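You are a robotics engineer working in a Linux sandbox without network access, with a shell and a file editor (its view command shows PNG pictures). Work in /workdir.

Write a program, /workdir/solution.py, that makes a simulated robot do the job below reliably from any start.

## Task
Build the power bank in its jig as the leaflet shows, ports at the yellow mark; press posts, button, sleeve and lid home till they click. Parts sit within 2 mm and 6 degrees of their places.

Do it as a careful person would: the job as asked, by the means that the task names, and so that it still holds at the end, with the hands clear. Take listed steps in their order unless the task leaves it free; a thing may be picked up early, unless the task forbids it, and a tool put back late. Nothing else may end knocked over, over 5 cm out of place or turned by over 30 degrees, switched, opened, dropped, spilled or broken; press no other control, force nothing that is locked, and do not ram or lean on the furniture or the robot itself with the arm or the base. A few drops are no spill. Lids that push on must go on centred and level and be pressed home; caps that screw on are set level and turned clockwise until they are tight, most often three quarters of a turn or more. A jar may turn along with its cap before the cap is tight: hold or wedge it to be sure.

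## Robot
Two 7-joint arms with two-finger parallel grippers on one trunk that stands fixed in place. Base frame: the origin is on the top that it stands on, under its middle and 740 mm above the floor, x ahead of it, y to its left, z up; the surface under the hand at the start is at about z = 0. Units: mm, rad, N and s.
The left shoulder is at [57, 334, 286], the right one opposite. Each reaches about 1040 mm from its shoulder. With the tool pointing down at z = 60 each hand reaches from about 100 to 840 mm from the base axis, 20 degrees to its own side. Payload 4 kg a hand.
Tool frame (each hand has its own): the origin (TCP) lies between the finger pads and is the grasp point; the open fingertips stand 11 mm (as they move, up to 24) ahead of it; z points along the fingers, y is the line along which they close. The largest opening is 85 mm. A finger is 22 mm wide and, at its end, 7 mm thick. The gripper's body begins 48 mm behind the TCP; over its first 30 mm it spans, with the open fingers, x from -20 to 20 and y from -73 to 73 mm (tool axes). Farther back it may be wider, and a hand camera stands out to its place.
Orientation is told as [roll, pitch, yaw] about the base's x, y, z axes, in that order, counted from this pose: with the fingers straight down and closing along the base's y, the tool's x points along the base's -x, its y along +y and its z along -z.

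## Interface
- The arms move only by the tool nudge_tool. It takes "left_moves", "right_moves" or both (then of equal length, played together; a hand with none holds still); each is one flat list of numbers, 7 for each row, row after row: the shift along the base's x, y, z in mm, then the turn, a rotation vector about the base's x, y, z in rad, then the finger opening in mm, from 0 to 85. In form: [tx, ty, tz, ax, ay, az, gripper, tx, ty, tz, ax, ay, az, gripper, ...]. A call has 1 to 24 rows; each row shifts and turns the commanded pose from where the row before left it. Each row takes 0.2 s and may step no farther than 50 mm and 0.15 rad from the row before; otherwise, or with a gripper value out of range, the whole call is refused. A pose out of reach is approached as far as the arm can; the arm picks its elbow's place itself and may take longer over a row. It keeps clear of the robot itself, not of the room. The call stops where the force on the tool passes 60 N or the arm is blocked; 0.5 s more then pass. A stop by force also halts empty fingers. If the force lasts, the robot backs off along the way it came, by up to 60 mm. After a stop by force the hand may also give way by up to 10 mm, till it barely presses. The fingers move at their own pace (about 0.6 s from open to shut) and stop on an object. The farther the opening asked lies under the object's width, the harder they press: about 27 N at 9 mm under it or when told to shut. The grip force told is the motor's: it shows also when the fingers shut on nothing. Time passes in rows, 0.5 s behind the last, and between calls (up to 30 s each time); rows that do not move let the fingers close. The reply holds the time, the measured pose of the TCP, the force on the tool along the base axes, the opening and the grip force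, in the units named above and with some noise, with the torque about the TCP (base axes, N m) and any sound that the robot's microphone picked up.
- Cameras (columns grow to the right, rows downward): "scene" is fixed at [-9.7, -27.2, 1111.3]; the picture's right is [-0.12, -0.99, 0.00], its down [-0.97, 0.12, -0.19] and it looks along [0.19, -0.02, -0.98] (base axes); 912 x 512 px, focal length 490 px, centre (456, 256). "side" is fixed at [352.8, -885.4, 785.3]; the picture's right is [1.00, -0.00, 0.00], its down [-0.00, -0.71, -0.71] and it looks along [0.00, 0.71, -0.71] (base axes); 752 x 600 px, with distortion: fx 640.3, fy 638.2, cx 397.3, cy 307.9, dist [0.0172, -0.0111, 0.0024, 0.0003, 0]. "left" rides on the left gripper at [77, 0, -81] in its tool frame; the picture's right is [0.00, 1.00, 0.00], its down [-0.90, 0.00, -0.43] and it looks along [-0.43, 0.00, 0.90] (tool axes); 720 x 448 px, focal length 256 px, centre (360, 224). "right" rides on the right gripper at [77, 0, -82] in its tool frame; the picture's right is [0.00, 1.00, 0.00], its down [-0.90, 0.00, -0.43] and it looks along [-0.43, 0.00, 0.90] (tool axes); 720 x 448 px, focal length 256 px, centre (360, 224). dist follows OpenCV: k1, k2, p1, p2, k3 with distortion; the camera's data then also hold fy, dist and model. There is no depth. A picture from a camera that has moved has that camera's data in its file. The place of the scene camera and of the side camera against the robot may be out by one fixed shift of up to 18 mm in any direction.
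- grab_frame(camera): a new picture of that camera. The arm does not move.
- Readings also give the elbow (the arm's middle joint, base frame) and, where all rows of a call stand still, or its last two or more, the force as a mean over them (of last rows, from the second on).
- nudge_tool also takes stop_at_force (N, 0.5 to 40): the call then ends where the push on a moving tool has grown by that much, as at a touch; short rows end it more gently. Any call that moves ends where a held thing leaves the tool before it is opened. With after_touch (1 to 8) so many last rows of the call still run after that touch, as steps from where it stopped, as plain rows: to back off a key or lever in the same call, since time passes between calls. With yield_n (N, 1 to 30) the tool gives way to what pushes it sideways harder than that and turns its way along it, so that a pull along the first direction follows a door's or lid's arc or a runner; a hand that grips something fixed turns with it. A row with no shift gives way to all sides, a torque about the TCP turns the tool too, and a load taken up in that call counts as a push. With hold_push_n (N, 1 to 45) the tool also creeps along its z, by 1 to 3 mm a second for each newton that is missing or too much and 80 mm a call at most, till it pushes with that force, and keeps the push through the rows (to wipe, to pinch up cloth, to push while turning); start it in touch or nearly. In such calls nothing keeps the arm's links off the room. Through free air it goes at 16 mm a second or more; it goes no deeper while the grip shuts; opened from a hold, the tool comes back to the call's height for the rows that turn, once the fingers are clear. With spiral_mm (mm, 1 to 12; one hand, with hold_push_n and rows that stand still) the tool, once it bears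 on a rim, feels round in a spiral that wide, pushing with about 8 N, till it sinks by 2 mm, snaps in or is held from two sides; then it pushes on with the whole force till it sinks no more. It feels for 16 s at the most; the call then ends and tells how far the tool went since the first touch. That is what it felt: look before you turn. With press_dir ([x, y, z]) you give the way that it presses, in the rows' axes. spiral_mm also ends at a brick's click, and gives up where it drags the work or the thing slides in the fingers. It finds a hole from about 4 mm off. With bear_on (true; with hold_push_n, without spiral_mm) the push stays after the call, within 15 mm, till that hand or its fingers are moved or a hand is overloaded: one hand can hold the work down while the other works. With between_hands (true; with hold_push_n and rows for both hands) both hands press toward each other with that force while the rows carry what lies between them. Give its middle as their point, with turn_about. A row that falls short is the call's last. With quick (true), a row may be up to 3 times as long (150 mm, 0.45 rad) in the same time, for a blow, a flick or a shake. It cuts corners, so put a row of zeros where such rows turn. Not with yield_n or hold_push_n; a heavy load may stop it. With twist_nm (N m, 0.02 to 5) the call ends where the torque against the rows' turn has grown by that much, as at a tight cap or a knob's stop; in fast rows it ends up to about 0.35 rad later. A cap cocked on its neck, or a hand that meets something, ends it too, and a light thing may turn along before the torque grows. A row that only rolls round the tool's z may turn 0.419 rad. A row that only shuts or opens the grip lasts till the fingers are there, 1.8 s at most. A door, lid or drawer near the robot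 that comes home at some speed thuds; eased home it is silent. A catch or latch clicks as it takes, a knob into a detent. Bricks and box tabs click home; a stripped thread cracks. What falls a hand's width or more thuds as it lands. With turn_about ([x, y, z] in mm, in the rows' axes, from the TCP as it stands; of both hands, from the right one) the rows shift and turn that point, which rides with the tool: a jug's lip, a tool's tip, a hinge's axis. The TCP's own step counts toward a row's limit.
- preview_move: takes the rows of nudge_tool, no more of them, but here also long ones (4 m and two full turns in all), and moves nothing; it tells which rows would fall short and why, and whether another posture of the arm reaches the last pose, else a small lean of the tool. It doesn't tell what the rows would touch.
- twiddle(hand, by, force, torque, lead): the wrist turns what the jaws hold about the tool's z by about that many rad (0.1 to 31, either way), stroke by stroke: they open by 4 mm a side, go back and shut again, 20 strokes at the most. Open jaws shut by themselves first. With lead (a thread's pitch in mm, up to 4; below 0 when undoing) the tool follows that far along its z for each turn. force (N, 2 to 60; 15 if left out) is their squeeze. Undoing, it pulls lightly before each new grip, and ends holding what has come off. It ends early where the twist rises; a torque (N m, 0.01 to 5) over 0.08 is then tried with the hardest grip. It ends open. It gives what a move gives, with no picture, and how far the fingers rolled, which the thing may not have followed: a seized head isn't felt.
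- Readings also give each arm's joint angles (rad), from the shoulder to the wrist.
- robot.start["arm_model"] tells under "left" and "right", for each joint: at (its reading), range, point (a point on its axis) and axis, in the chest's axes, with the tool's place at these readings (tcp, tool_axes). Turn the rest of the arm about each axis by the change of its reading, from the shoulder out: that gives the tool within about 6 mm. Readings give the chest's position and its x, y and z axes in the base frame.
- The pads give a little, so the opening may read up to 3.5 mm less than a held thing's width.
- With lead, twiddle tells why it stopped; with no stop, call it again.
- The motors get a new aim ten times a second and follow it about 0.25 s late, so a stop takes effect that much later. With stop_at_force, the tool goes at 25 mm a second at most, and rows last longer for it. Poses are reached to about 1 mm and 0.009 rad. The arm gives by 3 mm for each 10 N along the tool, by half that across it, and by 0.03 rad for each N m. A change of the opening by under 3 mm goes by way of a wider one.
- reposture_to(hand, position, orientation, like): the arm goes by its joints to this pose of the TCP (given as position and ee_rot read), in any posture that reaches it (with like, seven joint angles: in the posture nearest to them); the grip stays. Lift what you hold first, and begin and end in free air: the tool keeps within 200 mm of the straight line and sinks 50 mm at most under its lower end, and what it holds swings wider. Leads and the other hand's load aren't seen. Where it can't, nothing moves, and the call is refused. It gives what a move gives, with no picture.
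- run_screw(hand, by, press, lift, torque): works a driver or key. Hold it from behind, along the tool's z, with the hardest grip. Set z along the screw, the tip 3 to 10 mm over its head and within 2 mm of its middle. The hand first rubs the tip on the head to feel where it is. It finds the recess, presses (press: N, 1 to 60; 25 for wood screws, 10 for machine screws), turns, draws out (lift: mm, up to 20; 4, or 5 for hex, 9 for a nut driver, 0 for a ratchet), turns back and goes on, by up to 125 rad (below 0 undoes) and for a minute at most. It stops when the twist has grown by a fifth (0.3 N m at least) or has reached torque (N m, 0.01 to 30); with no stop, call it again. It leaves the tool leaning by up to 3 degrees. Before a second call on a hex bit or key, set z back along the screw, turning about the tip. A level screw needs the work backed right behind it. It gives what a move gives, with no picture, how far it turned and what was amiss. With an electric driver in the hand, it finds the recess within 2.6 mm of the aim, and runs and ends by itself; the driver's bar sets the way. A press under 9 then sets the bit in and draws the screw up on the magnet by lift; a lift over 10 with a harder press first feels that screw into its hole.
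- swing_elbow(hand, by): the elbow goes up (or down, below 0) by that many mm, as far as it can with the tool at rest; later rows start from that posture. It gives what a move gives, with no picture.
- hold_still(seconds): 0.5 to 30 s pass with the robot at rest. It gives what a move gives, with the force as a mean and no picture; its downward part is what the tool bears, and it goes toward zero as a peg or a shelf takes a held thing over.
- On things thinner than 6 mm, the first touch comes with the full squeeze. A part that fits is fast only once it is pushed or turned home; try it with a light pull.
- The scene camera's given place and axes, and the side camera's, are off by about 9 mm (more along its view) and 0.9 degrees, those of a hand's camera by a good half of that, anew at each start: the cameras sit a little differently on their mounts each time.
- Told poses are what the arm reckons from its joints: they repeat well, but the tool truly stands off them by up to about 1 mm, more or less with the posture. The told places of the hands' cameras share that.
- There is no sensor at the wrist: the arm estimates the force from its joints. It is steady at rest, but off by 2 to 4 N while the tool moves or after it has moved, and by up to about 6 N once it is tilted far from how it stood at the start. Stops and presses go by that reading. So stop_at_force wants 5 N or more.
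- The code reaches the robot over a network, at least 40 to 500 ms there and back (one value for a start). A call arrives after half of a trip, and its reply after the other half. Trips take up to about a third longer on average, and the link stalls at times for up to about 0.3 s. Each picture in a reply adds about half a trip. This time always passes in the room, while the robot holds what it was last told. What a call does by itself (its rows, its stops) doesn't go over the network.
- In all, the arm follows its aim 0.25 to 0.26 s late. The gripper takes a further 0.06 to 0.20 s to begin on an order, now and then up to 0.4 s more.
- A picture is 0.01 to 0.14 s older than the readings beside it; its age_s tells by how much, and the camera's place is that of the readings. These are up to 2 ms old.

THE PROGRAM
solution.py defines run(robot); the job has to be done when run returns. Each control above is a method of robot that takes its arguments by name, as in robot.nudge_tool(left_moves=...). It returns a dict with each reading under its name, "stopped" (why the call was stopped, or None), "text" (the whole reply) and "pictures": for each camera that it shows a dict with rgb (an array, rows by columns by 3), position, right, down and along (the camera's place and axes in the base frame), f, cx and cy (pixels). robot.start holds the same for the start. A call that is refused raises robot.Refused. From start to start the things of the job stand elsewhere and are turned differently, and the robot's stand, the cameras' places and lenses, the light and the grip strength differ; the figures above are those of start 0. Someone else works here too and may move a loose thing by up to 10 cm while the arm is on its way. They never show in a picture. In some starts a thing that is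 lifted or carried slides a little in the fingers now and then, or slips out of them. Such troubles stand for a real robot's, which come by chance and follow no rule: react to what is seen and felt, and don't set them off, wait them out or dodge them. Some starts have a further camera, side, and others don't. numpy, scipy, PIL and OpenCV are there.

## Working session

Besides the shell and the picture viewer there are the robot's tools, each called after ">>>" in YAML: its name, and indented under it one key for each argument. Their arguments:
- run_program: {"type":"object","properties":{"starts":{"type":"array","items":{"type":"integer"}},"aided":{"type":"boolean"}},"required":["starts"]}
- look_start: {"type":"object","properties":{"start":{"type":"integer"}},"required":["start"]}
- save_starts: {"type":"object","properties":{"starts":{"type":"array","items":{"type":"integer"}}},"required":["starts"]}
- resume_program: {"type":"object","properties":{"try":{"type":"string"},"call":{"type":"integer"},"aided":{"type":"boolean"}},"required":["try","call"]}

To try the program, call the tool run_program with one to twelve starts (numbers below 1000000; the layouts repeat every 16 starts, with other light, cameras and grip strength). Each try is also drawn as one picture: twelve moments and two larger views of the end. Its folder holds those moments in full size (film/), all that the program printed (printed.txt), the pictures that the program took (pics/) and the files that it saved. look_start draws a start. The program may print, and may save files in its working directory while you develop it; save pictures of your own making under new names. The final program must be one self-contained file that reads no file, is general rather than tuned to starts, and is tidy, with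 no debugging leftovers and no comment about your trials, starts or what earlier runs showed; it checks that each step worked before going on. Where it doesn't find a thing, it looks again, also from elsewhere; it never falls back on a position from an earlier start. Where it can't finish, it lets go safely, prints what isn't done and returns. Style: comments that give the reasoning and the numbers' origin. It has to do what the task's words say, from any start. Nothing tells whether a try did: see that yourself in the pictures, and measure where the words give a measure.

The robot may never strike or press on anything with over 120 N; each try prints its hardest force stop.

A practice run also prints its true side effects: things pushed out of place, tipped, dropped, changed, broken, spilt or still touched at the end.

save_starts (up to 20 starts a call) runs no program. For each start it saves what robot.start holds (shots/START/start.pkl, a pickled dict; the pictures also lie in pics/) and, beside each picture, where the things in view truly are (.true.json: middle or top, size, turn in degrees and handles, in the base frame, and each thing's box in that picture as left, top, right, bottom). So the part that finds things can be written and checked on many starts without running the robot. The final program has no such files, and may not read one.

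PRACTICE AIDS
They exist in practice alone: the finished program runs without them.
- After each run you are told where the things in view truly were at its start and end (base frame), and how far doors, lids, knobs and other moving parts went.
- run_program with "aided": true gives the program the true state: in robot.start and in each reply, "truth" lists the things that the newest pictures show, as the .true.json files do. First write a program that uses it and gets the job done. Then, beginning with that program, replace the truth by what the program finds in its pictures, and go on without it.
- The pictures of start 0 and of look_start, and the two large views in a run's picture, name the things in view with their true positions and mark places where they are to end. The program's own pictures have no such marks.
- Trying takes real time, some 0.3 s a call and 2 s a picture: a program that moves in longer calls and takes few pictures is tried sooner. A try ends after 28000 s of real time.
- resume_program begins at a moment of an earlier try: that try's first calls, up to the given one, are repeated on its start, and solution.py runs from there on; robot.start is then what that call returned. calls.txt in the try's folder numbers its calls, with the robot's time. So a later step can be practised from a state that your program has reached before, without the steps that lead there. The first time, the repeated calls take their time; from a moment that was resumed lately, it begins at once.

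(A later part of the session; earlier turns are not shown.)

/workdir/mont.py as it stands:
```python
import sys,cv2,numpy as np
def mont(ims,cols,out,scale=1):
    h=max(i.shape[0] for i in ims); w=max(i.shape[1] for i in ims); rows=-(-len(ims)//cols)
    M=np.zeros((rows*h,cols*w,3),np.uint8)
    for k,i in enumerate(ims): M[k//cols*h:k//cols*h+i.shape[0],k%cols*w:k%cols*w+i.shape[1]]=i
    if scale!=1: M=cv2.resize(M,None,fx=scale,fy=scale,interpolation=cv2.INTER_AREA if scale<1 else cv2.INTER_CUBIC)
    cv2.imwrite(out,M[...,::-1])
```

```bash
cd /workdir && cat src/70_work.py
```

```text
# ---------------------------------------------------------------------------
# Moving about, looking and fetching
# ---------------------------------------------------------------------------

# x, y, z, yaw and pitch of the left hand; the right one mirrors them. They cover
# the table, and turn and tip the camera enough to tell how it is mounted.
SURVEY = [(380, 430, 250, PI / 2, 0.3), (470, 260, 240, 0.6, 0.1), (300, 290, 250, 0.6, 0.4),
          (300, 190, 250, PI / 2, 0.1), (400, 120, 150, PI / 2, -0.2), (340, 20, 150, PI, -0.3),
          (230, 90, 260, PI, 0.1), (450, 170, 220, PI, 0.4), (350, -20, 200, -PI / 2, 0.4),
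          (430, 260, 240, -PI / 2, 0.3), (480, 390, 240, PI, 0.2), (340, 330, 250, PI, 0),
          (290, 520, 230, -PI / 2 - 0.6, -0.1)]


class Worker:
    def __init__(self, robot):
        self.readings = dict(robot.start, snaps=0, pops=0)
        self.arms = [Arm(robot, self.readings, name) for name in ("left", "right")]
        self.bench = Bench()
        self.plan = Planner(self.bench, self.arms)
        self.todo = list(STEPS)
        self.surveys_left = 0  # for the present step
        self.last_seen = None  # where to look, should the part in hand go astray

    def rise(self, arm):
        above = raised(arm.aim, arm.load_boxes())
        if arm.held and above[2, 3] > arm.aim[2, 3] + 13:
            arm.move(shift(z=13) @ arm.aim, pace=2)  # drawn out fast, a part can take its neighbour along
        if above[2, 3] > arm.aim[2, 3] + 3:
            arm.move(above)

    def travel(self, arm, goal):
        step = step_between(arm.aim, goal)
        if length(step[:3]) < 70 and length(step[3:]) < 0.3:
            arm.move(goal)
        elif stops := self.plan.route(arm, goal):
            for stop in stops:
                arm.reposture(stop)
        else:
            raise Mishap(f"no free way for the {arm.name} hand")

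    def park(self, arm):
        if length(arm.tool[:3, 3] - arm.parked[:3, 3]) > 10:
            self.rise(arm)
            self.travel(arm, arm.parked)

    def go_over(self, arm, goal):
        """Bring the hand, through the free air over the parts, to a pose or straight above it."""
        self.park(self.plan.other(arm))
        self.rise(arm)
        self.travel(arm, raised(goal, arm.load_boxes()))

    def tour(self, arm, poses):
        """A view from each of these poses that the hand can get to."""
        views = []
        arm.set_opening(85)
        for goal in poses:
            try:
                self.go_over(arm, goal)
                views.append(arm.look())
            except Mishap:
                continue
        return views

    def missing(self):
        return Counter(step.kind for step in self.todo) - Counter(thing.kind for thing in self.bench.loose)

    def survey(self):
        """Look over the whole table for the parts that are still to be fitted; if need be, from new places again."""
        views = []
        for effort, offset in enumerate((shift(), shift(-35, 30, 15), shift(15, -40, -25))):
            for arm in self.arms:
                views += self.tour(arm, [offset @ hand_pose((x, y * arm.side, z), yaw * arm.side, pitch)
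                                         for x, y, z, yaw, pitch in SURVEY])
                if not self.bench.jig:
                    own = [view for view in views if view.lens is arm.lens]
                    balance_colours(own)
                    calibrate_by_features(own)
            table = TableMap(views, *TABLE_AREA)
            if not self.bench.jig:
                self.bench.find_jig(table, views)
            if self.bench.jig:
                self.bench.loose = []
                if not self.bench.find_parts(table, views, self.missing(), effort):
                    break
        return views

    def look_around(self, place):
        """Views of a place from above and from four sides."""
        arm, poses = self.arms[int(place[1] < 0)], []
        for dx, dy in ((0, 0), (-70, 80), (70, 80), (70, -80), (-70, -80)):
            options = [hand_pose((place[0] + dx, place[1] + dy, 200), yaw, 0.25) @ shift(-50) for yaw in range(6)]
            options = [tool for tool in options if arm.reaches(tool)
                       and gap(hand_boxes(85).at(tool), self.bench.obstacles()) > 15]
            poses += sorted(options, key=lambda tool: strain(arm.joints_for(tool)))[:1]
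        return self.tour(arm, poses)

    def measure_grip(self, arm, free=True):
        """Look how the held part sits in the fingers. Returns the view.

        Only where it hangs `free` does enough of it show to search for a longer
        slide, or to judge a round part at all.
        """
        thing, view = arm.held, arm.look()
        if arm.has_lost():
            raise Mishap(f"the {thing.kind} has slipped out of the fingers")
        if thing.kind in ROUND and not free:
            return view
        newest = view.in_hand(self.bench.built.solids.at(self.bench.stack).grown(-0.3))
        pads = shift(z=fingertip(arm.width) - 8)
        # The flat pads leave a part free only to slide along them and to swing about y.
        spread = (0.25, 0.7, 1.5, 0.008, 0.008, 1e-4) if thing.kind in ROUND else (2, 1, 1.5, 0.008, 0.04, 0.012)

        def fitted(guess, views):
            return fit(thing.shape, guess, views, spread, pivot=pads)

        grip, share = fitted(arm.expected_grip, [newest])
        if free and share < max(0.6, thing.share - 0.12):
            # Its weight draws it down, and swings it far only if it is held off its middle.
            down = -unit(arm.tool[2, :3] * (1, 0, 1))
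            lever = np.cross(apply(arm.grip, thing.shape.middle) - pads[:3, 3], down)[1]
            angles = np.copysign(0.09, lever) * np.arange(-1, 10 if abs(lever) > 6 else 2)
            guesses = [pose(down * slide) @ turn_about(pads[:3, 3], Y * angle) @ arm.grip
                       for slide, angle in itertools.product(range(0, 31, 3), angles)]
            jaws = box(11, 45, (-30, 8)).at(pads)
            other, other_share = max((fitted(guess, [newest]) for guess in guesses
                                      if thing.shape.solids.at(guess).clearance(jaws) < 0),
                                     key=lambda found: found[1], default=(grip, share))
            if other_share > max(share + 0.15, FAIR):
                grip, share = other, other_share
        if share < LIKELY:
            raise Mishap(f"the {thing.kind} does not sit in the fingers as it should")
        corners = thing.shape.solids.corners()
        if length(apply(grip, corners) - apply(arm.grip, corners)).max() > 2:
            arm.expect(grip)
        # As long as it has not moved, the pictures before help with their other backgrounds.
        arm.grip_views = arm.grip_views[-2:] + [newest]
        arm.grip, thing.share = fitted(arm.expected_grip, arm.grip_views)
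        thing.frame = arm.tool @ arm.grip
        return view

    def aim_at(self, arm, thing, hiders, views):
        """Take one more look at a part, and refit it to the looks so far."""
        views.append(arm.look())
        if Thing(thing.kind, thing.frame).refit(views[-1:], 2, hiders).share < max(0.5 * thing.share, 0.25):
            self.bench.empty_places.append(thing.middle)
            raise Mishap(f"the {thing.kind} is not where it was seen")
        thing.refit(views, 2, hiders)

    def close_on(self, arm, thing, grasp):
        """From where the fingers stand clear, go in and grip."""
        clear, closed = way_in(thing.frame, grasp)
        arm.move(clear)
        if arm.feel(closed) > 2.5:
            arm.slide(clear)
            raise Mishap(f"the fingers met something on their way to the {thing.kind}")
        if self.readings["stopped"]:
            arm.move(pose(unit(clear[:3, 3] - closed[:3, 3]) * 1.5) @ arm.tool)
        # The first pinch pushes the part to the middle and may cock it; the second finds it lying square.
        arm.set_opening(0)
        arm.set_opening(max(arm.width, grasp.width) + 4)
        arm.set_opening(0)
        if not max(grasp.width - 3.5, SHUT) < arm.width < grasp.width + 2:
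            self.bench.empty_places += [thing.middle] * (arm.width < SHUT)
            arm.set_opening(max(arm.width, grasp.width) + 8)
            arm.slide(clear)
            raise Mishap(f"the fingers did not close properly on the {thing.kind}")
        self.bench.snags.clear()
        # The jaws have centred the part and turned it square to them; the rest is as it was seen.
        error = step_between(np.eye(4), inverse(arm.tool) @ closed) * (1, 0, 1, 0, 1, 0)
        arm.take(thing, moved(np.eye(4), error) @ inverse(grasp.tool))

    def aside(self, arm, tool):
        """A pose beside this one, for a second line of sight."""
        fixed = self.bench.obstacles() + (self.holder().boxes() if self.holder() else Boxes())
        options = filter(arm.reaches, (raised(tool @ shift(y=y), hand_boxes(0)) for y in (45, -45, 0)))
        return max(options, key=lambda option: min(gap(arm.limb(option, round(arm.width))[1:], fixed), 15), default=tool)

    def shove(self, arm, start, way):
        self.bench.snags.append(start)
        self.go_over(arm, start)
        arm.set_opening(0)
        if arm.feel(start) < 3:
            arm.feel(pose(way) @ start, force=10)
            self.last_seen += (arm.tool - start)[:3, 3] / 2
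            arm.move(pose(-8 * unit(way) + 3 * Z) @ arm.aim)

    def make_room(self, thing):
        """Push a hemmed-in part into the open; failing that, return a grasp of what is in the way."""
        if not (push := next(self.plan.without([thing]).pushes(thing), None)):
            pick, self.bench.kept_free = self.plan.clearing(thing)
            if pick:
                return pick
        # Pushed, it may roll or swing; and if nothing will do, it may be mistaken. So it has to be found anew.
        self.bench.loose.remove(thing)
        self.bench.empty_places.append(thing.middle)
        self.last_seen = thing.middle
        if push:
            self.shove(*push)
        raise Mishap(f"the {thing.kind} lay where no grasp had room")

    def pick_up(self, step):
        if self.surveys_left and not any(thing.kind == step.kind for thing in self.bench.loose):
            self.surveys_left -= 1
            self.survey()
        if not (things := [thing for thing in self.bench.loose if thing.kind == step.kind]):
            raise Mishap(f"no {step.kind} is to be seen")
        _, arm, thing, grasp, opening = self.plan.pick(step, things) or self.make_room(things[0])
        self.bench.snags.append(thing.frame @ grasp.tool)
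        clear = way_in(thing.frame, grasp)[0]
        # Leaning with its camera uppermost, the hand has to stand back, or its fingers would hide the part.
        above = raised(clear @ shift(z=-140 * max(0, clear[2, 0])), hand_boxes(0))
        self.rise(arm)
        arm.set_opening(opening)
        self.go_over(arm, self.aside(arm, above))
        self.bench.loose.remove(thing)
        self.last_seen, hiders, views = thing.middle, self.bench.hiders() + self.bench.clutter, []
        self.aim_at(arm, thing, hiders, views)
        thing.bed(self.bench.supports(), views, hiders)
        clear = way_in(thing.frame, grasp)[0]
        arm.move(raised(clear, arm.load_boxes()))
        arm.move(clear, pace=20)
        self.aim_at(arm, thing, hiders, views)
        mistaken = thing.reconsider(views, hiders) | thing.choose_side(views, hiders)
        thing.bed(self.bench.supports(), views, hiders)
        if mistaken:
            self.bench.snags.pop()
            self.bench.loose.append(thing)
        else:
            self.close_on(arm, thing, grasp)
            for goal in self.plan.drawing_out(arm) or [pose(-25 * unit(thing.frame[:3, :3] @ grasp.way_in)) @ arm.aim]:
                arm.move(goal, pace=13)
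            self.rise(arm)
            self.measure_grip(arm)
        self.last_seen = None

    def hand_over(self, giver, meeting):
        taker, thing, grasp = self.plan.other(giver), giver.held, meeting.grasp
        self.go_over(giver, meeting.giver_tool)
        self.measure_grip(giver)
        hiders, views = hand_boxes(round(giver.width)).at(giver.tool), []
        away = way_in(thing.frame, grasp)[0] @ shift(z=-70)
        taker.set_opening(grasp.width + 14)
        self.travel(taker, away)
        try:
            # The taker goes by its own pictures, as the two arms disagree by up to 2 mm.
            for stop in (self.aside(taker, away), away @ shift(z=65)):
                taker.move(stop)
                self.aim_at(taker, thing, hiders, views)
            before = thing.frame
            turned, thing.top_seen = thing.choose_side(views, hiders), True
            if turned:
                giver.expect(giver.grip @ inverse(before) @ thing.frame)
                return
            self.close_on(taker, thing, grasp)
        finally:
            if not taker.held:
                taker.move(away)
        giver.let_go()
        giver.move(giver.aim @ shift(z=-90))
        self.measure_grip(taker)

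    def set_down(self, arm):
        self.park(self.plan.other(arm))
        self.rise(arm)
        thing, (goal, drop) = arm.held, self.plan.setting_down(arm)
        self.go_over(arm, goal)
        arm.feel(shift(z=8) @ goal)
        arm.feel(shift(z=-5) @ goal, force=5, pace=1.5)
        arm.let_go()
        arm.move(arm.aim @ shift(z=-45), pace=10)
        thing.frame = shift(z=-drop) @ goal @ arm.grip
        self.bench.loose.append(thing)

    def holder(self):
        return next((arm for arm in self.arms if arm.held), None)

    def fetch(self, step):
        """Get the part into a hand that can place it. Returns that arm and the part's place in the stack."""
        for _ in range(12):
            if not (arm := self.holder()):
                self.pick_up(step)
            elif arm.held.kind != step.kind:
                self.set_down(arm)
            elif placing := self.plan.placing(arm, step, arm.grip, arm.width):
                return arm, placing[1]
            elif meeting := self.plan.meeting(arm, step, arm.grip, arm.width):
                self.hand_over(arm, meeting)
            else:
                self.set_down(arm)
        raise Mishap(f"found no grip to place the {step.kind} with")
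```

```bash
cd /workdir && cat src/80_build.py; cat mk.sh lg.sh; cat devhead.py devtail.py; cat x4.py
```

```text
# ---------------------------------------------------------------------------
# Building
# ---------------------------------------------------------------------------

# The parts that click: where the fingertips press, from the part's middle, and
# their opening. Opened by 21 mm, the two 7 mm tips stand on the sleeve's long walls.
CLICKING = {"post": ((0,), 0), "button": ((0,), 0), "sleeve": ((0, -45, 45), 21), "lid": ((12, -70, 70), 0)}
# Offsets in the hand's axes for feeling for a hole. Its camera judges x worst.
PROBES = ((0, 0), (1.3, 0), (-1.3, 0), (0, 1.1), (0, -1.1), (2.8, 0), (-2.8, 0))
TOLERANCE = 2.0  # mm, from the task


def guided_points(kind):
    """Where a part's underside meets its guides."""
    return [(0, 0, 0)] if kind in ROUND else [(x, 0, 0) for x in POST_PLACES]


class Builder(Worker):
    @property
    def clicked(self):
        return self.readings["snaps"] > 0

    def measure_stack(self, views):
        """The stack has a mm of play in the jig, and each arm's reckoning is off by as much."""
        bench = self.bench
        shape, hiders = (bench.built, bench.jig.shape.hiders) if len(bench.built.marks) else (JIG, Boxes())
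        stack, share = fit(shape, bench.jig.frame, views, (1.5, 1.5, 0.7, 0.003, 0.003, 0.01), hiders.at(bench.jig.frame))
        if share < LIKELY:
            raise Mishap("what is in the jig does not look as it was built")
        bench.stack = stack

    def height(self, arm):
        """How high the held part's underside is over the jig's floor, at its higher end."""
        return apply(inverse(self.bench.stack) @ arm.tool @ arm.grip, guided_points(arm.held.kind))[:, 2].max()

    def lower(self, arm, height, force=7.0, pace=2.0):
        """Lower the held part to this height, or until it touches."""
        arm.feel(shift(z=height - self.height(arm)) @ arm.aim, force, pace)

    def is_below(self, arm, height):
        """Whether the held part has got this far down. A bar that catches at one end swings in the fingers instead."""
        if arm.held.kind not in ROUND or arm.has_lost():
            self.measure_grip(arm, free=False)
        return self.height(arm) < height

    def thread(self, arm, step, place):
        """Bring the part into its guides. It is measured in the same pictures as the stack, so errors cancel."""
        def hand_at(height):
            return shift(z=height - step.seat) @ self.bench.stack @ place @ inverse(arm.grip)

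        self.go_over(arm, hand_at(step.entry))
        views = []
        for side in (-35, 35, 0):
            arm.move(raised(pose(self.bench.stack[:3, 1] * side) @ hand_at(step.entry), arm.load_boxes()))
            views.append(self.measure_grip(arm))
        self.measure_stack(views)
        for probe in PROBES:
            self.lower(arm, step.entry + 8, pace=5)
            if self.readings["stopped"]:
                raise Mishap(f"the {step.kind} was stopped above its place")
            self.measure_stack(views + [self.measure_grip(arm, free=False)])
            offset = pose(arm.tool[:3, :2] @ probe * (1, 1, 0))
            arm.settle(offset @ hand_at(step.entry + 5), apply(arm.grip, guided_points(step.kind)), 0.3)
            self.lower(arm, step.entry - 5.5)
            if self.clicked or self.is_below(arm, step.entry - 2.5):
                return
            self.rise(arm)
            self.measure_grip(arm)
        raise Mishap(f"the {step.kind} does not go in")

    def seat(self, arm, step):
        """Push the threaded part down in the grip till it stops. Returns whether it is home."""
        clicks, home = step.kind in CLICKING, self.clicked
        unsure = step.kind in ALIKE_ENDS and arm.held.toppled  # it may be upside down, and must not be forced
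        with contextlib.suppress(Mishap):
            for force in (7, 14) if unsure else (7, 16, 22) if clicks else (7, 7):
                if not home and not arm.has_lost():
                    self.lower(arm, step.seat - 25, force, pace=2.5)
                    home = self.clicked if clicks else self.is_below(arm, step.seat + TOLERANCE)
        return home

    def pressing_pose(self, place, opening):
        """The arm, best the one already there, and its pose with the fingertips at this place in the stack."""
        options = [(arm, self.bench.stack @ hand_pose(place + Z * fingertip(opening), yaw))
                   for arm in self.arms for yaw in (0, PI)]
        options = [(arm, tool) for arm, tool in options if arm.reaches(tool, raised(tool, hand_boxes(0)))]
        if not options:
            raise Mishap("no hand can press there")
        return min(options, key=lambda option: length(step_between(option[0].aim, option[1]) * (1, 1, 1, 60, 60, 60)))

    def press(self, step):
        """Press a part that is in its guides home with the fingertips, harder each time."""
        spots, opening = CLICKING.get(step.kind, ((0,) if step.kind in ROUND else (-6, -45, 45), 0))
        solids = SHAPES[step.kind].solids
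        self.last_seen = apply(self.bench.stack, X * step.x)
        for force, spot in itertools.product((22, 34) if step.kind in CLICKING else (8, 16), spots):
            place = np.array([step.x + spot, 0, step.seat + solids.heights(X * spot)[0]])
            arm, goal = self.pressing_pose(place, opening)
            self.go_over(arm, goal)
            arm.set_opening(opening)
            arm.feel(shift(z=10) @ goal)
            arm.feel(shift(z=-15) @ goal, force, pace=2)
            proud = arm.tool[2, 3] - goal[2, 3]
            self.rise(arm)
            # Pressed in the middle, a part is down only if both its ends are.
            if self.clicked or (step.kind not in CLICKING and spot == spots[0] and abs(proud) < TOLERANCE):
                return
        raise Mishap(f"the {step.kind} does not go home")

    def fit_part(self, step):
        arm, place = self.fetch(step)
        self.thread(arm, step, place)
        thing, home = arm.held, self.seat(arm, step)
        # Let go before its click, a post would topple. It may also have been stood up on the wrong end.
        if not home and step.kind in ALIKE_ENDS and (thing.toppled or step.kind == "post"):
            bottom = (arm.tool @ arm.grip)[:3, 3]
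            if thing.toppled:
                arm.expect(Thing(step.kind, arm.grip).turned_over().frame)
            if step.kind == "post":  # drawn straight up it jams and lifts the foot; leaning inward frees it
                lean = -0.12 * np.sign(step.x) * self.bench.stack[:3, 1]
                arm.move(shift(z=12) @ turn_about(bottom, lean) @ arm.aim, pace=2)
            raise Mishap(f"the {step.kind} does not click")
        arm.let_go()
        arm.move(shift(z=25) @ arm.aim, pace=10)
        if not home:
            self.press(step)
        self.rise(arm)

    def recover(self, step):
        """Get clear after a mishap and find out where the part is. Returns whether it is home after all."""
        for arm in self.arms:
            if arm.has_lost() or (arm.held and self.clicked):
                self.last_seen = arm.tool[:3, 3]
                arm.let_go()
            self.rise(arm)
        if self.clicked:
            return True
        place, self.last_seen = self.last_seen, None
        if arm := self.holder():
            arm.setbacks += 1
            if arm.setbacks > 2:
                self.set_down(arm)
            else:
                self.measure_grip(arm)
        elif place is not None:
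            views = self.look_around(place)
            thing = self.bench.on_stack(views, step)
            if not thing:
                self.bench.find_parts(TableMap(views, place[:2] - 230, place[:2] + 230), views, self.missing(), 1)
            elif step.kind == "post" or (inverse(self.bench.stack) @ thing.frame)[2, 3] > step.entry - 2.5:
                self.bench.loose.append(thing)
            else:
                self.press(step)
                return True
        return False

    def do_step(self, step):
        self.readings["snaps"], self.last_seen, self.surveys_left, self.bench.kept_free = 0, None, 3, Boxes()
        for attempt in range(10):
            try:
                if not (attempt and self.recover(step)):
                    self.fit_part(step)
                self.bench.built += SHAPES[step.kind].at(shift(step.x, 0, step.seat))
                return True
            except Mishap as mishap:
                print(f"{step.kind}: {mishap}")
        return False

    def secure(self):
        """After a pop, press the parts that click again, the newest first."""
        for step in reversed(STEPS[:len(STEPS) - len(self.todo)]):
            if self.readings["pops"] > 0 and step.kind in CLICKING:
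                self.readings["snaps"] = 0
                with contextlib.suppress(Mishap):
                    self.press(step)
                self.readings["pops"] -= self.readings["snaps"]

    def withdraw(self):
        if arm := self.holder():
            with contextlib.suppress(Mishap):
                self.set_down(arm)
        if arm := self.holder():  # with no better place, on whatever is below it
            arm.feel(shift(z=-arm.aim[2, 3]) @ arm.aim, force=5, pace=3)
            arm.let_go()
        for arm in self.arms:
            try:
                self.park(arm)
            except Mishap as mishap:
                print(mishap)

    def build(self):
        views = self.survey()
        self.bench.first_places = [(thing.kind, thing.middle) for thing in self.bench.loose]
        if not self.missing() and min(thing.share for thing in self.bench.loose) > FAIR:
            self.bench.first_views = views
        while self.bench.jig and self.todo and self.do_step(self.todo[0]):
            self.todo.pop(0)
            self.secure()
        self.withdraw()
        if self.todo:
            print("Not fitted:", ", ".join(step.kind for step in self.todo))
        elif self.readings["pops"] > 0:
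            print("All parts are fitted, but a catch has sprung open and does not take again.")
        else:
            print("The power bank is built.")


def run(robot):
    Builder(robot).build()
cd /workdir; cat src/*.py devhead.py devtail.py $1 > solution.py; python -m py_compile solution.py
# brief log: only steps with something unusual
for d in /workdir/runs/$1_start${2:-*}; do echo "#### $(basename $d)"; awk '/^==/{h=$0;p="";next} /^ pick/{p=$0;next} /aim #|slipped out|heard thud|recover call|on stack None|missing {}|  grip #|  stack|touch at|heard snap|  side/ && !/TURNED/{next} {if(h){print h;h=""} if(p){print p;p=""} print}' $d/log.txt | cut -c1-210; done
import pickle,time
np.set_printoptions(precision=2,suppress=True,linewidth=170)
LOG=open('log.txt','w',buffering=1); PICS=open('pics.seq','wb')
import builtins
def P(*a): builtins.print(*a,file=LOG)
class Spy:
    def __init__(s,r): s.r=r; s.last=dict(r.start); s.n=0; s.truth=r.start.get('truth'); s.tag=''; s.calls=0
    def __getattr__(s,k):
        f=getattr(s.r,k)
        if k in('start','Refused'): return f
        def g(**a):
            s.calls+=1; r=f(**a)
            if k=='grab_frame':
                c=a['camera']; p=dict(r['pictures'][c]); s.truth=r.get('truth'); p['rgb']=cv2.imencode('.png',p['rgb'],[cv2.IMWRITE_PNG_COMPRESSION,1])[1]
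                p.update(tag=s.tag,cam=c,truth=s.truth,read={k:v for k,v in s.last.items() if k not in('pictures','truth','arm_model')}); pickle.dump(p,PICS); PICS.flush(); s.n+=1
            elif 'clock' in r:
                s.last.update(r)
                if r.get('stopped') and 'as much as was asked' not in r['stopped']: P('   !stop',k,r['stopped'])
                if r.get('heard'): P('   !heard',r['heard'])
            return r
        return g

import builtins,traceback
def print(*a): P('>>',*a)
_NAMES={'case foot':'foot','minus rail':'minus rail','deep cell spacer':'deep spacer','shallow cell spacer':'shallow spacer','plus rail':'plus rail','charging board':'board','round cell':'cell','brass post':'post','push button':'button','case sleeve':'sleeve','case lid':'lid'}
def d6(a,b):
    s=step_between(a,b); return '[%.1f %.1f %.1f|%d %d %d]'%(*s[:3],*(s[3:]*1000))
def wrap(cls,name,before=None,after=None):
    f=getattr(cls,name)
    def g(s,*a,**k):
        c=before(s,*a,**k) if before else None; r=f(s,*a,**k)
        if after: after(s,c,r,*a,**k)
        return r
    setattr(cls,name,g)
STATE=open('state.seq','wb')
def dump(s,what):
    b=s.bench; pickle.dump(dict(what=what,n=SPY.n,calls=SPY.calls,todo=len(s.todo),jig=b.jig.frame,racks=[r.frame for r in b.racks],stack=b.stack,loose=[(t.kind,t.frame,t.share) for t in b.loose],arms={a.name:dict(error=a.lens.error,gain=a.lens.gain,grip=a.grip,held=a.held and a.held.kind,opening=a.opening) for a in s.arms}),STATE); STATE.flush()
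def tr(kind,p):
    c=sorted([t for t in SPY.truth or [] if _NAMES.get(t['name'])==kind],key=lambda t:length(p-t['centre'])); return c[0] if c else None
def tnear(kind,p):
    c=tr(kind,p); return 'truth %d %d z%d-%d y%d t%d'%(*c['centre'][:2],*np.array(c['foot_top_z'])-22,c['yaw'],c['tilt']) if c else ''
_fit,_ev=fit,evidence; LAST={}; EV=[]
def fit(*a,**k):
    r=_fit(*a,**k); LAST['q']=r[1]; LAST['n']=LAST.get('n',0)+1; return r
def evidence(*a,**k):
    EV.append(_ev(*a,**k)); return EV[-1]
def _step(s,st): SPY.tag=st.kind; P('== %s %d  t=%d call=%d pic=%d'%(st.kind,st.x,s.readings['clock'],SPY.calls,SPY.n)); dump(s,'step')
wrap(Builder,'do_step',_step)
wrap(Worker,'survey',None,lambda s,c,r:P('survey',len(s.bench.loose),'of',len(s.todo),s.bench.jig.frame[:3,3],'pics',SPY.n,[(t.kind,t.middle.astype(int).tolist(),round(float(t.share),2)) for t in s.bench.loose if t.share<.46]))
wrap(Planner,'pick',None,lambda s,c,r,*a:r and P(' pick',r.arm.name,r.thing.middle.astype(int),'c%.1f g%.1f o%d q%.2f'%(r.cost,r.grasp.cost,r.opening-r.grasp.width,r.thing.share)))
wrap(Worker,'aim_at',lambda s,a,t,*x:t.frame,lambda s,c,r,a,t,*x:P('  aim #%d'%(SPY.n-1),d6(c,t.frame),'q%.2f'%t.share,tnear(t.kind,t.middle)))
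wrap(Thing,'choose_side',lambda s,*a:EV.clear(),lambda s,c,r,v,*a:len(EV)>1 and (r or SPY.tag) and P('  side',s.kind,np.array(EV).astype(int),'up %.1f'%s.up[2],'TURNED' if r else ''))
def _grip(s,c,r,a,**k):
    t=tr(a.held.kind,a.held.middle); st=step_between(c[0],a.grip); big=length(st[:3])>2.5 or length(st[3:])>.035
    P('  GRIP' if big else '  grip','#%d'%(SPY.n-1),d6(c[0],a.grip),'q%.2f w%.1f'%(a.held.share,a.width),'searched' if LAST['n']-c[1]>5 else '',(a.tool[:3,:3].T@(a.held.middle-t['centre'])).round(1) if t else ''); dump(s,'grip')
wrap(Worker,'measure_grip',lambda s,a,**k:(a.grip,LAST['n']),_grip)
wrap(Worker,'hand_over',lambda s,a,m:P(' handover',m.giver_tool[:3,3].astype(int),m.giver_tool[:3,2],'call',SPY.calls))
wrap(Worker,'set_down',lambda s,a:P(' SET DOWN call',SPY.calls))
wrap(Worker,'shove',lambda s,a,st,w:P('  SHOVE',a.name,st[:3,3].astype(int),st[:3,1],st[:3,2],w.astype(int),'call',SPY.calls))
wrap(Planner,'drawing_out',None,lambda s,c,r,a:r and P('  draw out',d6(a.aim,r[-1])))
wrap(Bench,'add',None,lambda s,c,r,t,v:SPY.tag in(t.kind,'x') and P('  found',t.kind,t.middle.astype(int),t.up,'q%.2f'%t.share,tnear(t.kind,t.middle)))
wrap(Bench,'find_parts',lambda *a:time.process_time(),lambda s,c,r,*a:(r or SPY.tag) and P('  search %ds, effort %d, missing'%(time.process_time()-c,a[-1]),dict(r)))
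wrap(Arm,'sweep',lambda s,g:P('  sweep',s.name,g[:3,3].astype(int)))
wrap(Builder,'measure_stack',None,lambda s,c,r,*a:(P('  stack',d6(s.bench.jig.frame,s.bench.stack),'q%.2f'%LAST['q']),dump(s,'stack')))
wrap(Builder,'lower',None,lambda s,c,r,a,h,*x,**k:(s.readings['stopped'] or s.height(a)>h+2.5) and P('  %s at %.1f (aim %.1f)'%('touch' if h<s.todo[0].seat else 'MISS',s.height(a),h),tnear(a.held.kind,a.held.middle)))
wrap(Builder,'press',lambda s,st:P('  PRESS call',SPY.calls))
wrap(Bench,'on_stack',None,lambda s,c,r,*a:P('  on stack',r and (r.middle,r.share)))
wrap(Builder,'recover',lambda s,*a,**k:P('  recover call',SPY.calls,'pic',SPY.n,[(x.tool[:3,3].astype(int).tolist(),x.width) for x in s.arms if x.held]))
MAXREC=14
def _sv(s):
    s.nsv=getattr(s,'nsv',0)+1
    if s.nsv>2: raise Stop()
wrap(Worker,'survey',_sv)
def _feel(s,c,r,g,*a,**k):
    if sys._getframe(2).f_code.co_name in('shove','close_on') and r>2.5: P('  feel: left %.1f'%r,s.tool[:3,3],s.read('wrist_force'))
import sys
wrap(Arm,'feel',None,_feel)
class Stop(BaseException): pass
def _rec(s,*a,**k):
    s.nrec=getattr(s,'nrec',0)+1
    if s.nrec>MAXREC: raise Stop()
wrap(Builder,'recover',_rec)
def main(B): B.build()
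def run(robot):
    global SPY
    SPY=Spy(robot); t0=time.time()
    try: main(Builder(SPY))
    except Stop: P('STOPPED')
    except Exception: P(traceback.format_exc())
    P('end t=%d real=%d cpu=%d'%(SPY.last['clock'],time.time()-t0,time.process_time()))
wrap(Thing,'reconsider',lambda s,*a:(s.frame,s.share),lambda s,c,r,*a:r and P('  RECONSIDERED',s.kind,d6(c[0],s.frame),'%.2f>%.2f'%(c[1],s.share)))
wrap(Bench,'is_mirage',None,lambda s,c,r,t:r and P('  mirage',t.kind,t.middle.astype(int),'q%.2f'%t.share,tnear(t.kind,t.middle)))
wrap(Planner,'clearing',lambda *a:time.process_time(),lambda s,c,r,t:P('  CLEAR',r[0] and (r[0].thing.kind,r[0].thing.middle.astype(int)),'%ds call %d'%(time.process_time()-c,SPY.calls)))
MAXREC=60
def get(B,st,lost=None):
    SPY.tag=st.kind; P('== %s %d  t=%d call=%d pic=%d'%(st.kind,st.x,B.readings['clock'],SPY.calls,SPY.n)); B.todo.remove(st); B.todo.insert(0,st); dump(B,'step')
    B.readings['snaps'],B.last_seen,B.surveys_left,B.bench.kept_free=0,lost,1,Boxes(); B.nsv=0
    for attempt in range(6):
        try:
            if attempt or lost is not None: B.recover(st)
            a=B.fetch(st)[0]; a.look(); P('>> GOT',st.kind,tnear(st.kind,a.held.middle),'belief t%d y%d'%(np.degrees(tilt_of(a.held.frame)),np.degrees(yaw_of(a.held.frame)))); return a
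        except Mishap as m: print(m)
    P('>> FAILED',st.kind)
    if B.holder(): B.set_down(B.holder())
def toss(B,a,goals):
    for g in goals:
        if B.plan.can_work(a,g) and gap(a.load_boxes().at(g),B.bench.obstacles()+B.bench.ground())>4:
            try: B.go_over(a,g); a.move(g); break
            except Mishap: pass
    P('  DROP',a.tool[:3,3].astype(int),'call',SPY.calls); a.let_go(); B.rise(a); return a.tool[:3,3]
_p=Planner.pick
Planner.pick=lambda s,st,th:_p(s,st,th[-1:])
_m=Worker.make_room
Worker.make_room=lambda s,t:_m(s,[x for x in s.bench.loose if x.kind==t.kind][-1])
def main(B):
    r=np.random.default_rng(int(abs(sum(SPY.r.start['left_position'])*1000+SPY.r.start['pictures']['left']['f']*977))); S={s.kind:s for s in STEPS}
    views=B.survey(); B.bench.first_places=[(t.kind,t.middle) for t in B.bench.loose]; B.bench.first_views=views; J=B.bench.jig.frame
    if a:=get(B,S['post']):
        x=r.uniform(-110,110)
        p=toss(B,a,[J@shift(x,160,z)@turn(Y*s*t)@shift(z=-44)@turn(Z*y)@inverse(a.grip) for t in (1.2,1,.8) for z in (25,40,60) for s in (1,-1) for y in np.arange(12)*PI/6])
        if a:=get(B,S['post'],p): B.set_down(a)
    if a:=get(B,S['button']):
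        a.expect(Thing('button',a.grip).turned_over().frame); rc=Thing.reconsider; Thing.reconsider=lambda *a:False; a=get(B,S['button']); Thing.reconsider=rc
        if a:
            B.set_down(a); t=B.bench.loose.pop(); B.rise(a)
            if a:=get(B,S['button'],t.middle): B.set_down(a)
    B.withdraw()
```

```bash
cd /workdir && sh lg.sh 031 99 | head -90; sh lg.sh 031 98 | head -70; cat ed.py dev.py | head -120
```

```text
#### 031_start99
survey 17 of 17 [379.49   0.2   22.01] pics 26 []
== post 73  t=111 call=56 pic=26
 pick left [464 352  52] c2.1 g0.0 o14 q0.66
>> GOT post truth 465 352 z113-202 y-90 t0 belief t0 y0
  sweep left [539 -16 169]
  DROP [539 -17  97] call 85
== post 73  t=183 call=87 pic=30
  found post [525 -14  12] [ 0.    1.   -0.05] q0.73 truth 526 -15 z-16--4 y-152 t88
 pick left [525 -14  12] c3.1 g1.1 o14 q0.73
 handover [ 231 -113  238] [ 0.03 -0.43 -0.9 ] call 116
>> GOT post truth 243 -136 z184-226 y-143 t112 belief t68 y34
 SET DOWN call 133
== button 48  t=286 call=141 pic=43
 pick right [ 317 -116   12] c2.8 g0.0 o9 q0.82
  draw out [-53.8 31.1 9.0|49 86 0]
>> the button does not sit in the fingers as it should
>> GOT button truth 262 -85 z114-126 y-134 t6 belief t5 y0
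== button 48  t=310 call=160 pic=48
 SET DOWN call 160
 pick right [310 -60  12] c5.1 g3.1 o14 q0.30
 SET DOWN call 181
 pick right [485 -60  13] c4.1 g2.0 o14 q0.60
 SET DOWN call 203
 pick right [ 450 -260   13] c3.9 g2.0 o14 q0.46
 SET DOWN call 225
 pick left [ 240 -180    5] c5.1 g2.0 o14 q0.63
 SET DOWN call 249
 pick left [450 100  13] c5.9 g3.1 o14 q0.56
>> GOT button truth 446 96 z112-125 y-46 t90 belief t103 y140
 SET DOWN call 272
  sweep left [305  81 159]
== button 48  t=615 call=291 pic=64
  found button [305 111  11] [-0.  0.  1.] q0.70 truth 306 112 z-15--3 y-155 t90
 pick left [305 111  11] c2.6 g0.0 o14 q0.70
  RECONSIDERED button [-2.3 3.6 5.4|1409 814 0] 0.53>0.67
 pick right [305 111  14] c6.7 g3.1 o14 q0.67
  RECONSIDERED button [6.3 -2.2 -0.2|-507 -1030 -1520] 0.75>0.84
 pick left [305 113  13] c4.4 g2.0 o14 q0.84
  RECONSIDERED button [-3.8 -8.1 -0.0|-2204 664 -1031] 0.45>0.70
 pick right [304 111  14] c3.5 g1.0 o14 q0.70
  RECONSIDERED button [-4.1 8.6 0.2|-2817 -1345 -6] 0.80>0.87
 pick right [305 111  13] c6.8 g3.1 o14 q0.87
  RECONSIDERED button [4.1 -8.2 -2.6|2809 1381 -2] 0.77>0.86
 pick right [305 113  11] c4.5 g2.0 o14 q0.86
  RECONSIDERED button [-4.0 8.7 0.2|-2741 -1266 -798] 0.78>0.88
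 pick right [304 111  13] c6.8 g3.1 o14 q0.88
  RECONSIDERED button [6.2 -1.7 0.0|-351 -1099 -1473] 0.69>0.88
 pick left [304 113  12] c4.6 g2.0 o9 q0.88
  RECONSIDERED button [-4.1 -7.3 -1.9|-1622 642 -1357] 0.56>0.75
 pick right [304 111  14] c3.5 g1.0 o14 q0.75
  RECONSIDERED button [-4.1 8.7 0.2|-2816 -1346 -1] 0.80>0.89
 pick right [304 112  13] c6.8 g3.1 o14 q0.89
>> GOT button truth 308 107 z114-127 y-153 t90 belief t101 y32
 SET DOWN call 389
end t=925 real=965 cpu=196
#### 031_start98
survey 17 of 17 [330.3   50.21  22.  ] pics 26 []
== post 73  t=122 call=56 pic=26
 pick left [415 402  52] c2.0 g0.0 o14 q0.59
>> GOT post truth 414 402 z112-201 y-90 t0 belief t0 y0
  DROP [490  96  96] call 75
== post 73  t=190 call=77 pic=30
  found post [488 100   5] [0.   1.   0.03] q0.50 truth 485 100 z-24--12 y-174 t90
  CLEAR ('sleeve', array([454, -42,  51])) 6s call 90
 SET DOWN call 106
  SHOVE right [480 162  26] [0.88 0.   0.48] [ 0.48  0.   -0.88] [   0 -279    0] call 113
>> the post lay where no grasp had room
  found post [ 488 -168    4] [ 0.  1. -0.] q0.58 truth 488 -169 z-24--12 y-168 t90
 pick right [ 488 -168    4] c6.6 g3.1 o9 q0.58
 SET DOWN call 151
>> there is no room to put the post down
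 SET DOWN call 152
>> there is no room to put the post down
 SET DOWN call 153
>> there is no room to put the post down
 SET DOWN call 153
>> there is no room to put the post down
 SET DOWN call 153
>> there is no room to put the post down
>> FAILED post
 SET DOWN call 153
Traceback (most recent call last):
  File "solution.py", line 2219, in run
    try: main(Builder(SPY))
         ~~~~^^^^^^^^^^^^^^
  File "solution.py", line 2253, in main
    if a:=get(B,S['post'],p): B.set_down(a)
          ~~~^^^^^^^^^^^^^^^
  File "solution.py", line 2236, in get
    if B.holder(): B.set_down(B.holder())
                   ~~~~~~~~~~^^^^^^^^^^^^
  File "solution.py", line 2163, in g
    c=before(s,*a,**k) if before else None; r=f(s,*a,**k)
                                              ~^^^^^^^^^^
  File "solution.py", line 1896, in set_down
    thing, (goal, drop) = arm.held, self.plan.setting_down(arm)
                                    ~~~~~~~~~~~~~~~~~~~~~~^^^^^
  File "solution.py", line 1629, in setting_down
    raise Mishap(f"there is no room to put the {thing.kind} down")
<run_path>.Mishap: there is no room to put the post down

end t=362 real=444 cpu=116
def sub(f,*pairs):
    import glob
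    f=glob.glob('/workdir/src/'+f+'_*')[0] if f.isdigit() else f
    s=open(f).read()
    for a,b in zip(pairs[::2],pairs[1::2]):
        assert a in s,(f,a); s=s.replace(a,b)
    open(f,'w').write(s)
import glob,pickle,time,os,sys
from mont import mont
for f in sorted(glob.glob('/workdir/src/*.py')): exec(compile(open(f).read(),f,'exec'))
np.set_printoptions(precision=2,suppress=True,linewidth=170)
DS={int(d.split('start')[1])%16:d for d in glob.glob('/workdir/runs/00[67]_start*')}
def mkviews(P,lens):
    V=[]
    for p in P:
        h=p['cam']
        if h not in lens: continue
        r=p['read']; v=View(p,pose(r[h+'_position'],Rotation.from_euler('xyz',r[h+'_ee_rot']).as_matrix()@np.diag([-1.,1,-1])),r[h+'_grip_width'],lens[h]); v.h=h; v.truth=p.get('truth'); V.append(v)
    return V
def load(k):
    lens={'left':Lens(),'right':Lens()}; V=mkviews(pickle.load(open(DS[k]+'/pics.pkl','rb')),lens); f=f'/tmp/lens{k}.pkl'
    if not os.path.exists(f):
        for h in lens: calibrate_by_features([v for v in V if v.h==h])
        pickle.dump({h:lens[h].error for h in lens},open(f,'wb'))
    for h,e in pickle.load(open(f,'rb')).items(): lens[h].error=e
    for h in lens: balance_colours([v for v in V if v.h==h])
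    T={(t['name'],round(t['centre'][0]/8) if t['name'] in('round cell','brass post') else 0,round(t['centre'][1]/8) if t['name'] in('round cell','brass post') else 0):t for v in V for t in v.truth}
    m=[t for t in T.values() if t['name']=='minus rail'][0]['centre']
    return V,list(T.values()),shift(m[0]+33,m[1]-222)@turn(-Z*PI/2)
NAMES={'case foot':'foot','minus rail':'minus rail','deep cell spacer':'deep spacer','shallow cell spacer':'shallow spacer','plus rail':'plus rail','charging board':'board','round cell':'cell','brass post':'post','push button':'button','case sleeve':'sleeve','case lid':'lid'}
def tpose(t): return pose(t['centre'])@turn(Z*np.radians(t['yaw']))@shift(z=-t['size'][2]/2)
def overlay(v,shapes,around=None,size=(640,400),zoom=None,hiders=None,gamma=.7,spacing=3,rotate=True):
    P=v.project(np.concatenate([s.solids.corners().reshape(-1,3) for s in shapes]) if around is None else np.reshape(around,(-1,3)))
    c=P.mean(0); A=np.eye(2)
    if rotate and len(P)>2:
        d=np.linalg.svd(P-c,full_matrices=False)[2][0]; A=np.array([d,[-d[1],d[0]]])
    Q=(P-c)@A.T; c=c+(Q.max(0)+Q.min(0))/2@A
    z=zoom or min(np.array(size)/(np.ptp(Q,axis=0)+14)); M=np.c_[A*z,np.array(size)/2-A@c*z]
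    im=cv2.warpAffine(v.rgb,M,size,flags=cv2.INTER_CUBIC); im=((im/255.)**gamma*255).astype(np.uint8)
    for s in shapes:
        if not len(s.marks): continue
        for q in Edges(v,s,hiders or Boxes(),spacing).pixel@M[:,:2].T+M[:,2]: cv2.circle(im,(int(q[0]*16),int(q[1]*16)),12,(255,0,255),-1,cv2.LINE_AA,4)
    return im
def nearest(V,p,n=5):
    V=[v for v in V if v.shows(np.array([p]))[0]]; return sorted(V,key=lambda v:length(v.eye-p))[:n]
def close0():
    lens={'left':Lens(),'right':Lens()}; V=mkviews(pickle.load(open('/workdir/runs/005_start0/pics.pkl','rb'))+pickle.load(open('/workdir/runs/003_start0/pics.pkl','rb')),lens); f='/tmp/lensc0.pkl'
    if not os.path.exists(f):
        for h in lens: calibrate_by_features([v for v in V if v.h==h])
        pickle.dump({h:lens[h].error for h in lens},open(f,'wb'))
    for h,e in pickle.load(open(f,'rb')).items(): lens[h].error=e
    return V
def seq(d):
    f=open(glob.glob('/workdir/runs/'+d+'/pics.seq')[0],'rb'); P=[]
    while 1:
        try: p=pickle.load(f)
        except Exception: return P
        p['rgb']=cv2.imdecode(p['rgb'],1); P.append(p)
def toolof(r,h): return pose(r[h+'_position'],Rotation.from_euler('xyz',r[h+'_ee_rot']).as_matrix()@np.diag([-1.,1,-1]))
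def wire(v,B,im=None,s=2,col=(255,0,255)):
    if im is None: im=((cv2.resize(v.rgb,None,fx=s,fy=s,interpolation=cv2.INTER_CUBIC)/255.)**.6*255).astype(np.uint8)
    for c in (v.project(B.corners())+.5)*s-.5:
        for i,j in itertools.combinations(range(8),2):
            if i^j in(1,2,4): cv2.line(im,tuple(map(int,c[i]*16)),tuple(map(int,c[j]*16)),col,1,cv2.LINE_AA,4)
    return im
def mkarms():
    s=pickle.load(open('/workdir/shots/0/start.pkl','rb')); return [Arm(None,s,h) for h in('left','right')]
def ortho(v,F,xs,ys,s=3,gamma=.55,grid=20):
    u,w=np.meshgrid(np.arange(xs[0]*s,xs[1]*s)/s,np.arange(ys[0]*s,ys[1]*s)/s)
    im=sample(v.rgb,v.project(apply(F,np.dstack([u,w,0*u]))),cv2.INTER_CUBIC); im=((im/255.)**gamma*255).astype(np.uint8)
    if grid:
      for x in range(xs[0]//grid*grid,xs[1],grid):
        cv2.putText(im,str(x),(int((x-xs[0])*s)-8,10),0,.35,(255,255,0))
        for y in range(ys[0]//grid*grid,ys[1],grid): cv2.circle(im,(int((x-xs[0])*s),int((y-ys[0])*s)),1,(255,0,255),-1); cv2.putText(im,str(y),(0,int((y-ys[0])*s)+3),0,.35,(255,255,0))
    return im
def fitdims(make,p,sets,iters=5,name='',prior=3.):
    """sets: list of [frame,views,hiders]"""
    from scipy.spatial import cKDTree
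    keys=list(p); x=np.array([p[k] for k in keys],float)+.00137; x0=x.copy()
    for it in range(iters):
        S=make(**dict(zip(keys,x))); D=[make(**dict(zip(keys,x+1e-4*e))) for e in np.eye(len(x))]
        N=np.eye(len(x))/prior**2; g=-(x-x0)/prior**2; qs=[]
        for st in sets:
            f,vs,hid=st
            if it==0: f,q=fit(S,f,vs,(1.5,1.5,1.5,.03,.03,.02),hid)
            E=[e for v in vs if len(e:=Edges(v,S.at(f),hid,1.5))>5]; rows=[]
            if not E: continue
            for n,e in enumerate(E):
                r=e.rates(f); dm=[]
                for d in D:
                    pts=d.at(f).outline(e.view.eye)[0]; dd=(pts[cKDTree(pts).query(e.point)[1]]-e.point)/1e-4; dd[length(dd)>5]=0; dm.append((r[:,:3]*(dd@f[:3,:3])).sum(1))
                nv=np.zeros((len(e),3*len(E))); nv[:,3*n:3*n+3]=r[:,:3]; rows.append(np.c_[np.array(dm).T,r,nv])
            A=np.concatenate(rows); sc,wh=map(np.concatenate,zip(*(e.scan(3) for e in E))); w,o=nearest_edges(sc,wh,np.zeros(len(A)),1.5 if it<2 else .8); qs.append(w.mean())
            k=len(x); H=A.T@(A*w[:,None]); b=A.T@(w*o); H[k:,k:]+=np.diag([.1]*3+[100]*3+[1/.15**2]*(3*len(E))); Hi=np.linalg.inv(H[k:,k:])
            N+=H[:k,:k]-H[:k,k:]@Hi@H[k:,:k]; g+=b[:k]-H[:k,k:]@Hi@b[k:]; st[0]=f; st.append((Hi,H[k:,:k],b[k:]))
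        dx=np.linalg.solve(N,g); x+=dx
        for st in sets:
            if len(st)>3: Hi,C,b=st.pop(); st[0]=moved(st[0],(Hi@(b-C@dx))[:6])@st[0]
    print(name,' '.join('%s=%.2f(%.2f)'%t for t in zip(keys,x,np.sqrt(np.diag(np.linalg.inv(N))))),np.round(qs,2)); return make(**dict(zip(keys,x)))
def support_pic(v,S,size=(400,200),hiders=None,gamma=.7,dots=True):
    P=v.project(S.solids.corners().reshape(-1,3)); c=P.mean(0)
    d=np.linalg.svd(P-c,full_matrices=False)[2][0]; A=np.array([d,[-d[1],d[0]]])
    Q=(P-c)@A.T; c=c+(Q.max(0)+Q.min(0))/2@A
    z=min(np.array(size)/(np.ptp(Q,axis=0)+14)); M=np.c_[A*z,np.array(size)/2-A@c*z]
    im=cv2.warpAffine(v.rgb,M,size,flags=cv2.INTER_CUBIC); im=(np.clip(im*v.lens.gain/255.,0,1)**gamma*255).astype(np.uint8)
    e=Edges(v,S,hiders or Boxes(),2.5)
    if dots and len(e):
        w=nearest_edges(*e.scan(3),np.zeros(len(e)),1.)[0]
        for q,x in zip(e.pixel@M[:,:2].T+M[:,2],w): cv2.circle(im,(int(q[0]*16),int(q[1]*16)),16,(0,255,255) if x>.6 else (255,255,0) if x>.3 else (255,0,255),-1,cv2.LINE_AA,4)
    return im
def things(k): return [Thing(*x) for x in pickle.load(open(f'/tmp/things{k}.pkl','rb'))]
def mosaic(V,z=8,low=(20,-640),high=(730,560),s=1.):
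    u,w=np.meshgrid(np.arange(high[1],low[1],-1/s),np.arange(high[0],low[0],-1/s)); P=np.dstack([w,u,0*u+z]); A=0; W=0
    for v in V:
        d=P-v.eye; wt=(v.shows(P)*(np.abs(d[...,2])/length(d))**16*(300/v.eye[2])**2)[...,None]; A=A+sample(v.rgb,v.project(P))*v.lens.gain*wt; W=W+wt
    return (np.clip(A/(W+1e-9)/255,0,1)**.7*255).astype(np.uint8)
def bench(k):
    B=Bench(); B.jig=Thing('jig',pickle.load(open(f'/tmp/jig{k}.pkl','rb'))); B.racks=[Thing('rack',B.jig.frame@p) for p in RACK_PLACES]; B.loose=things(k); B.stack=B.jig.frame; B.clutter=Boxes(*pickle.load(open(f'/tmp/clutter{k}.pkl','rb')))
    return B
def states(d):
```

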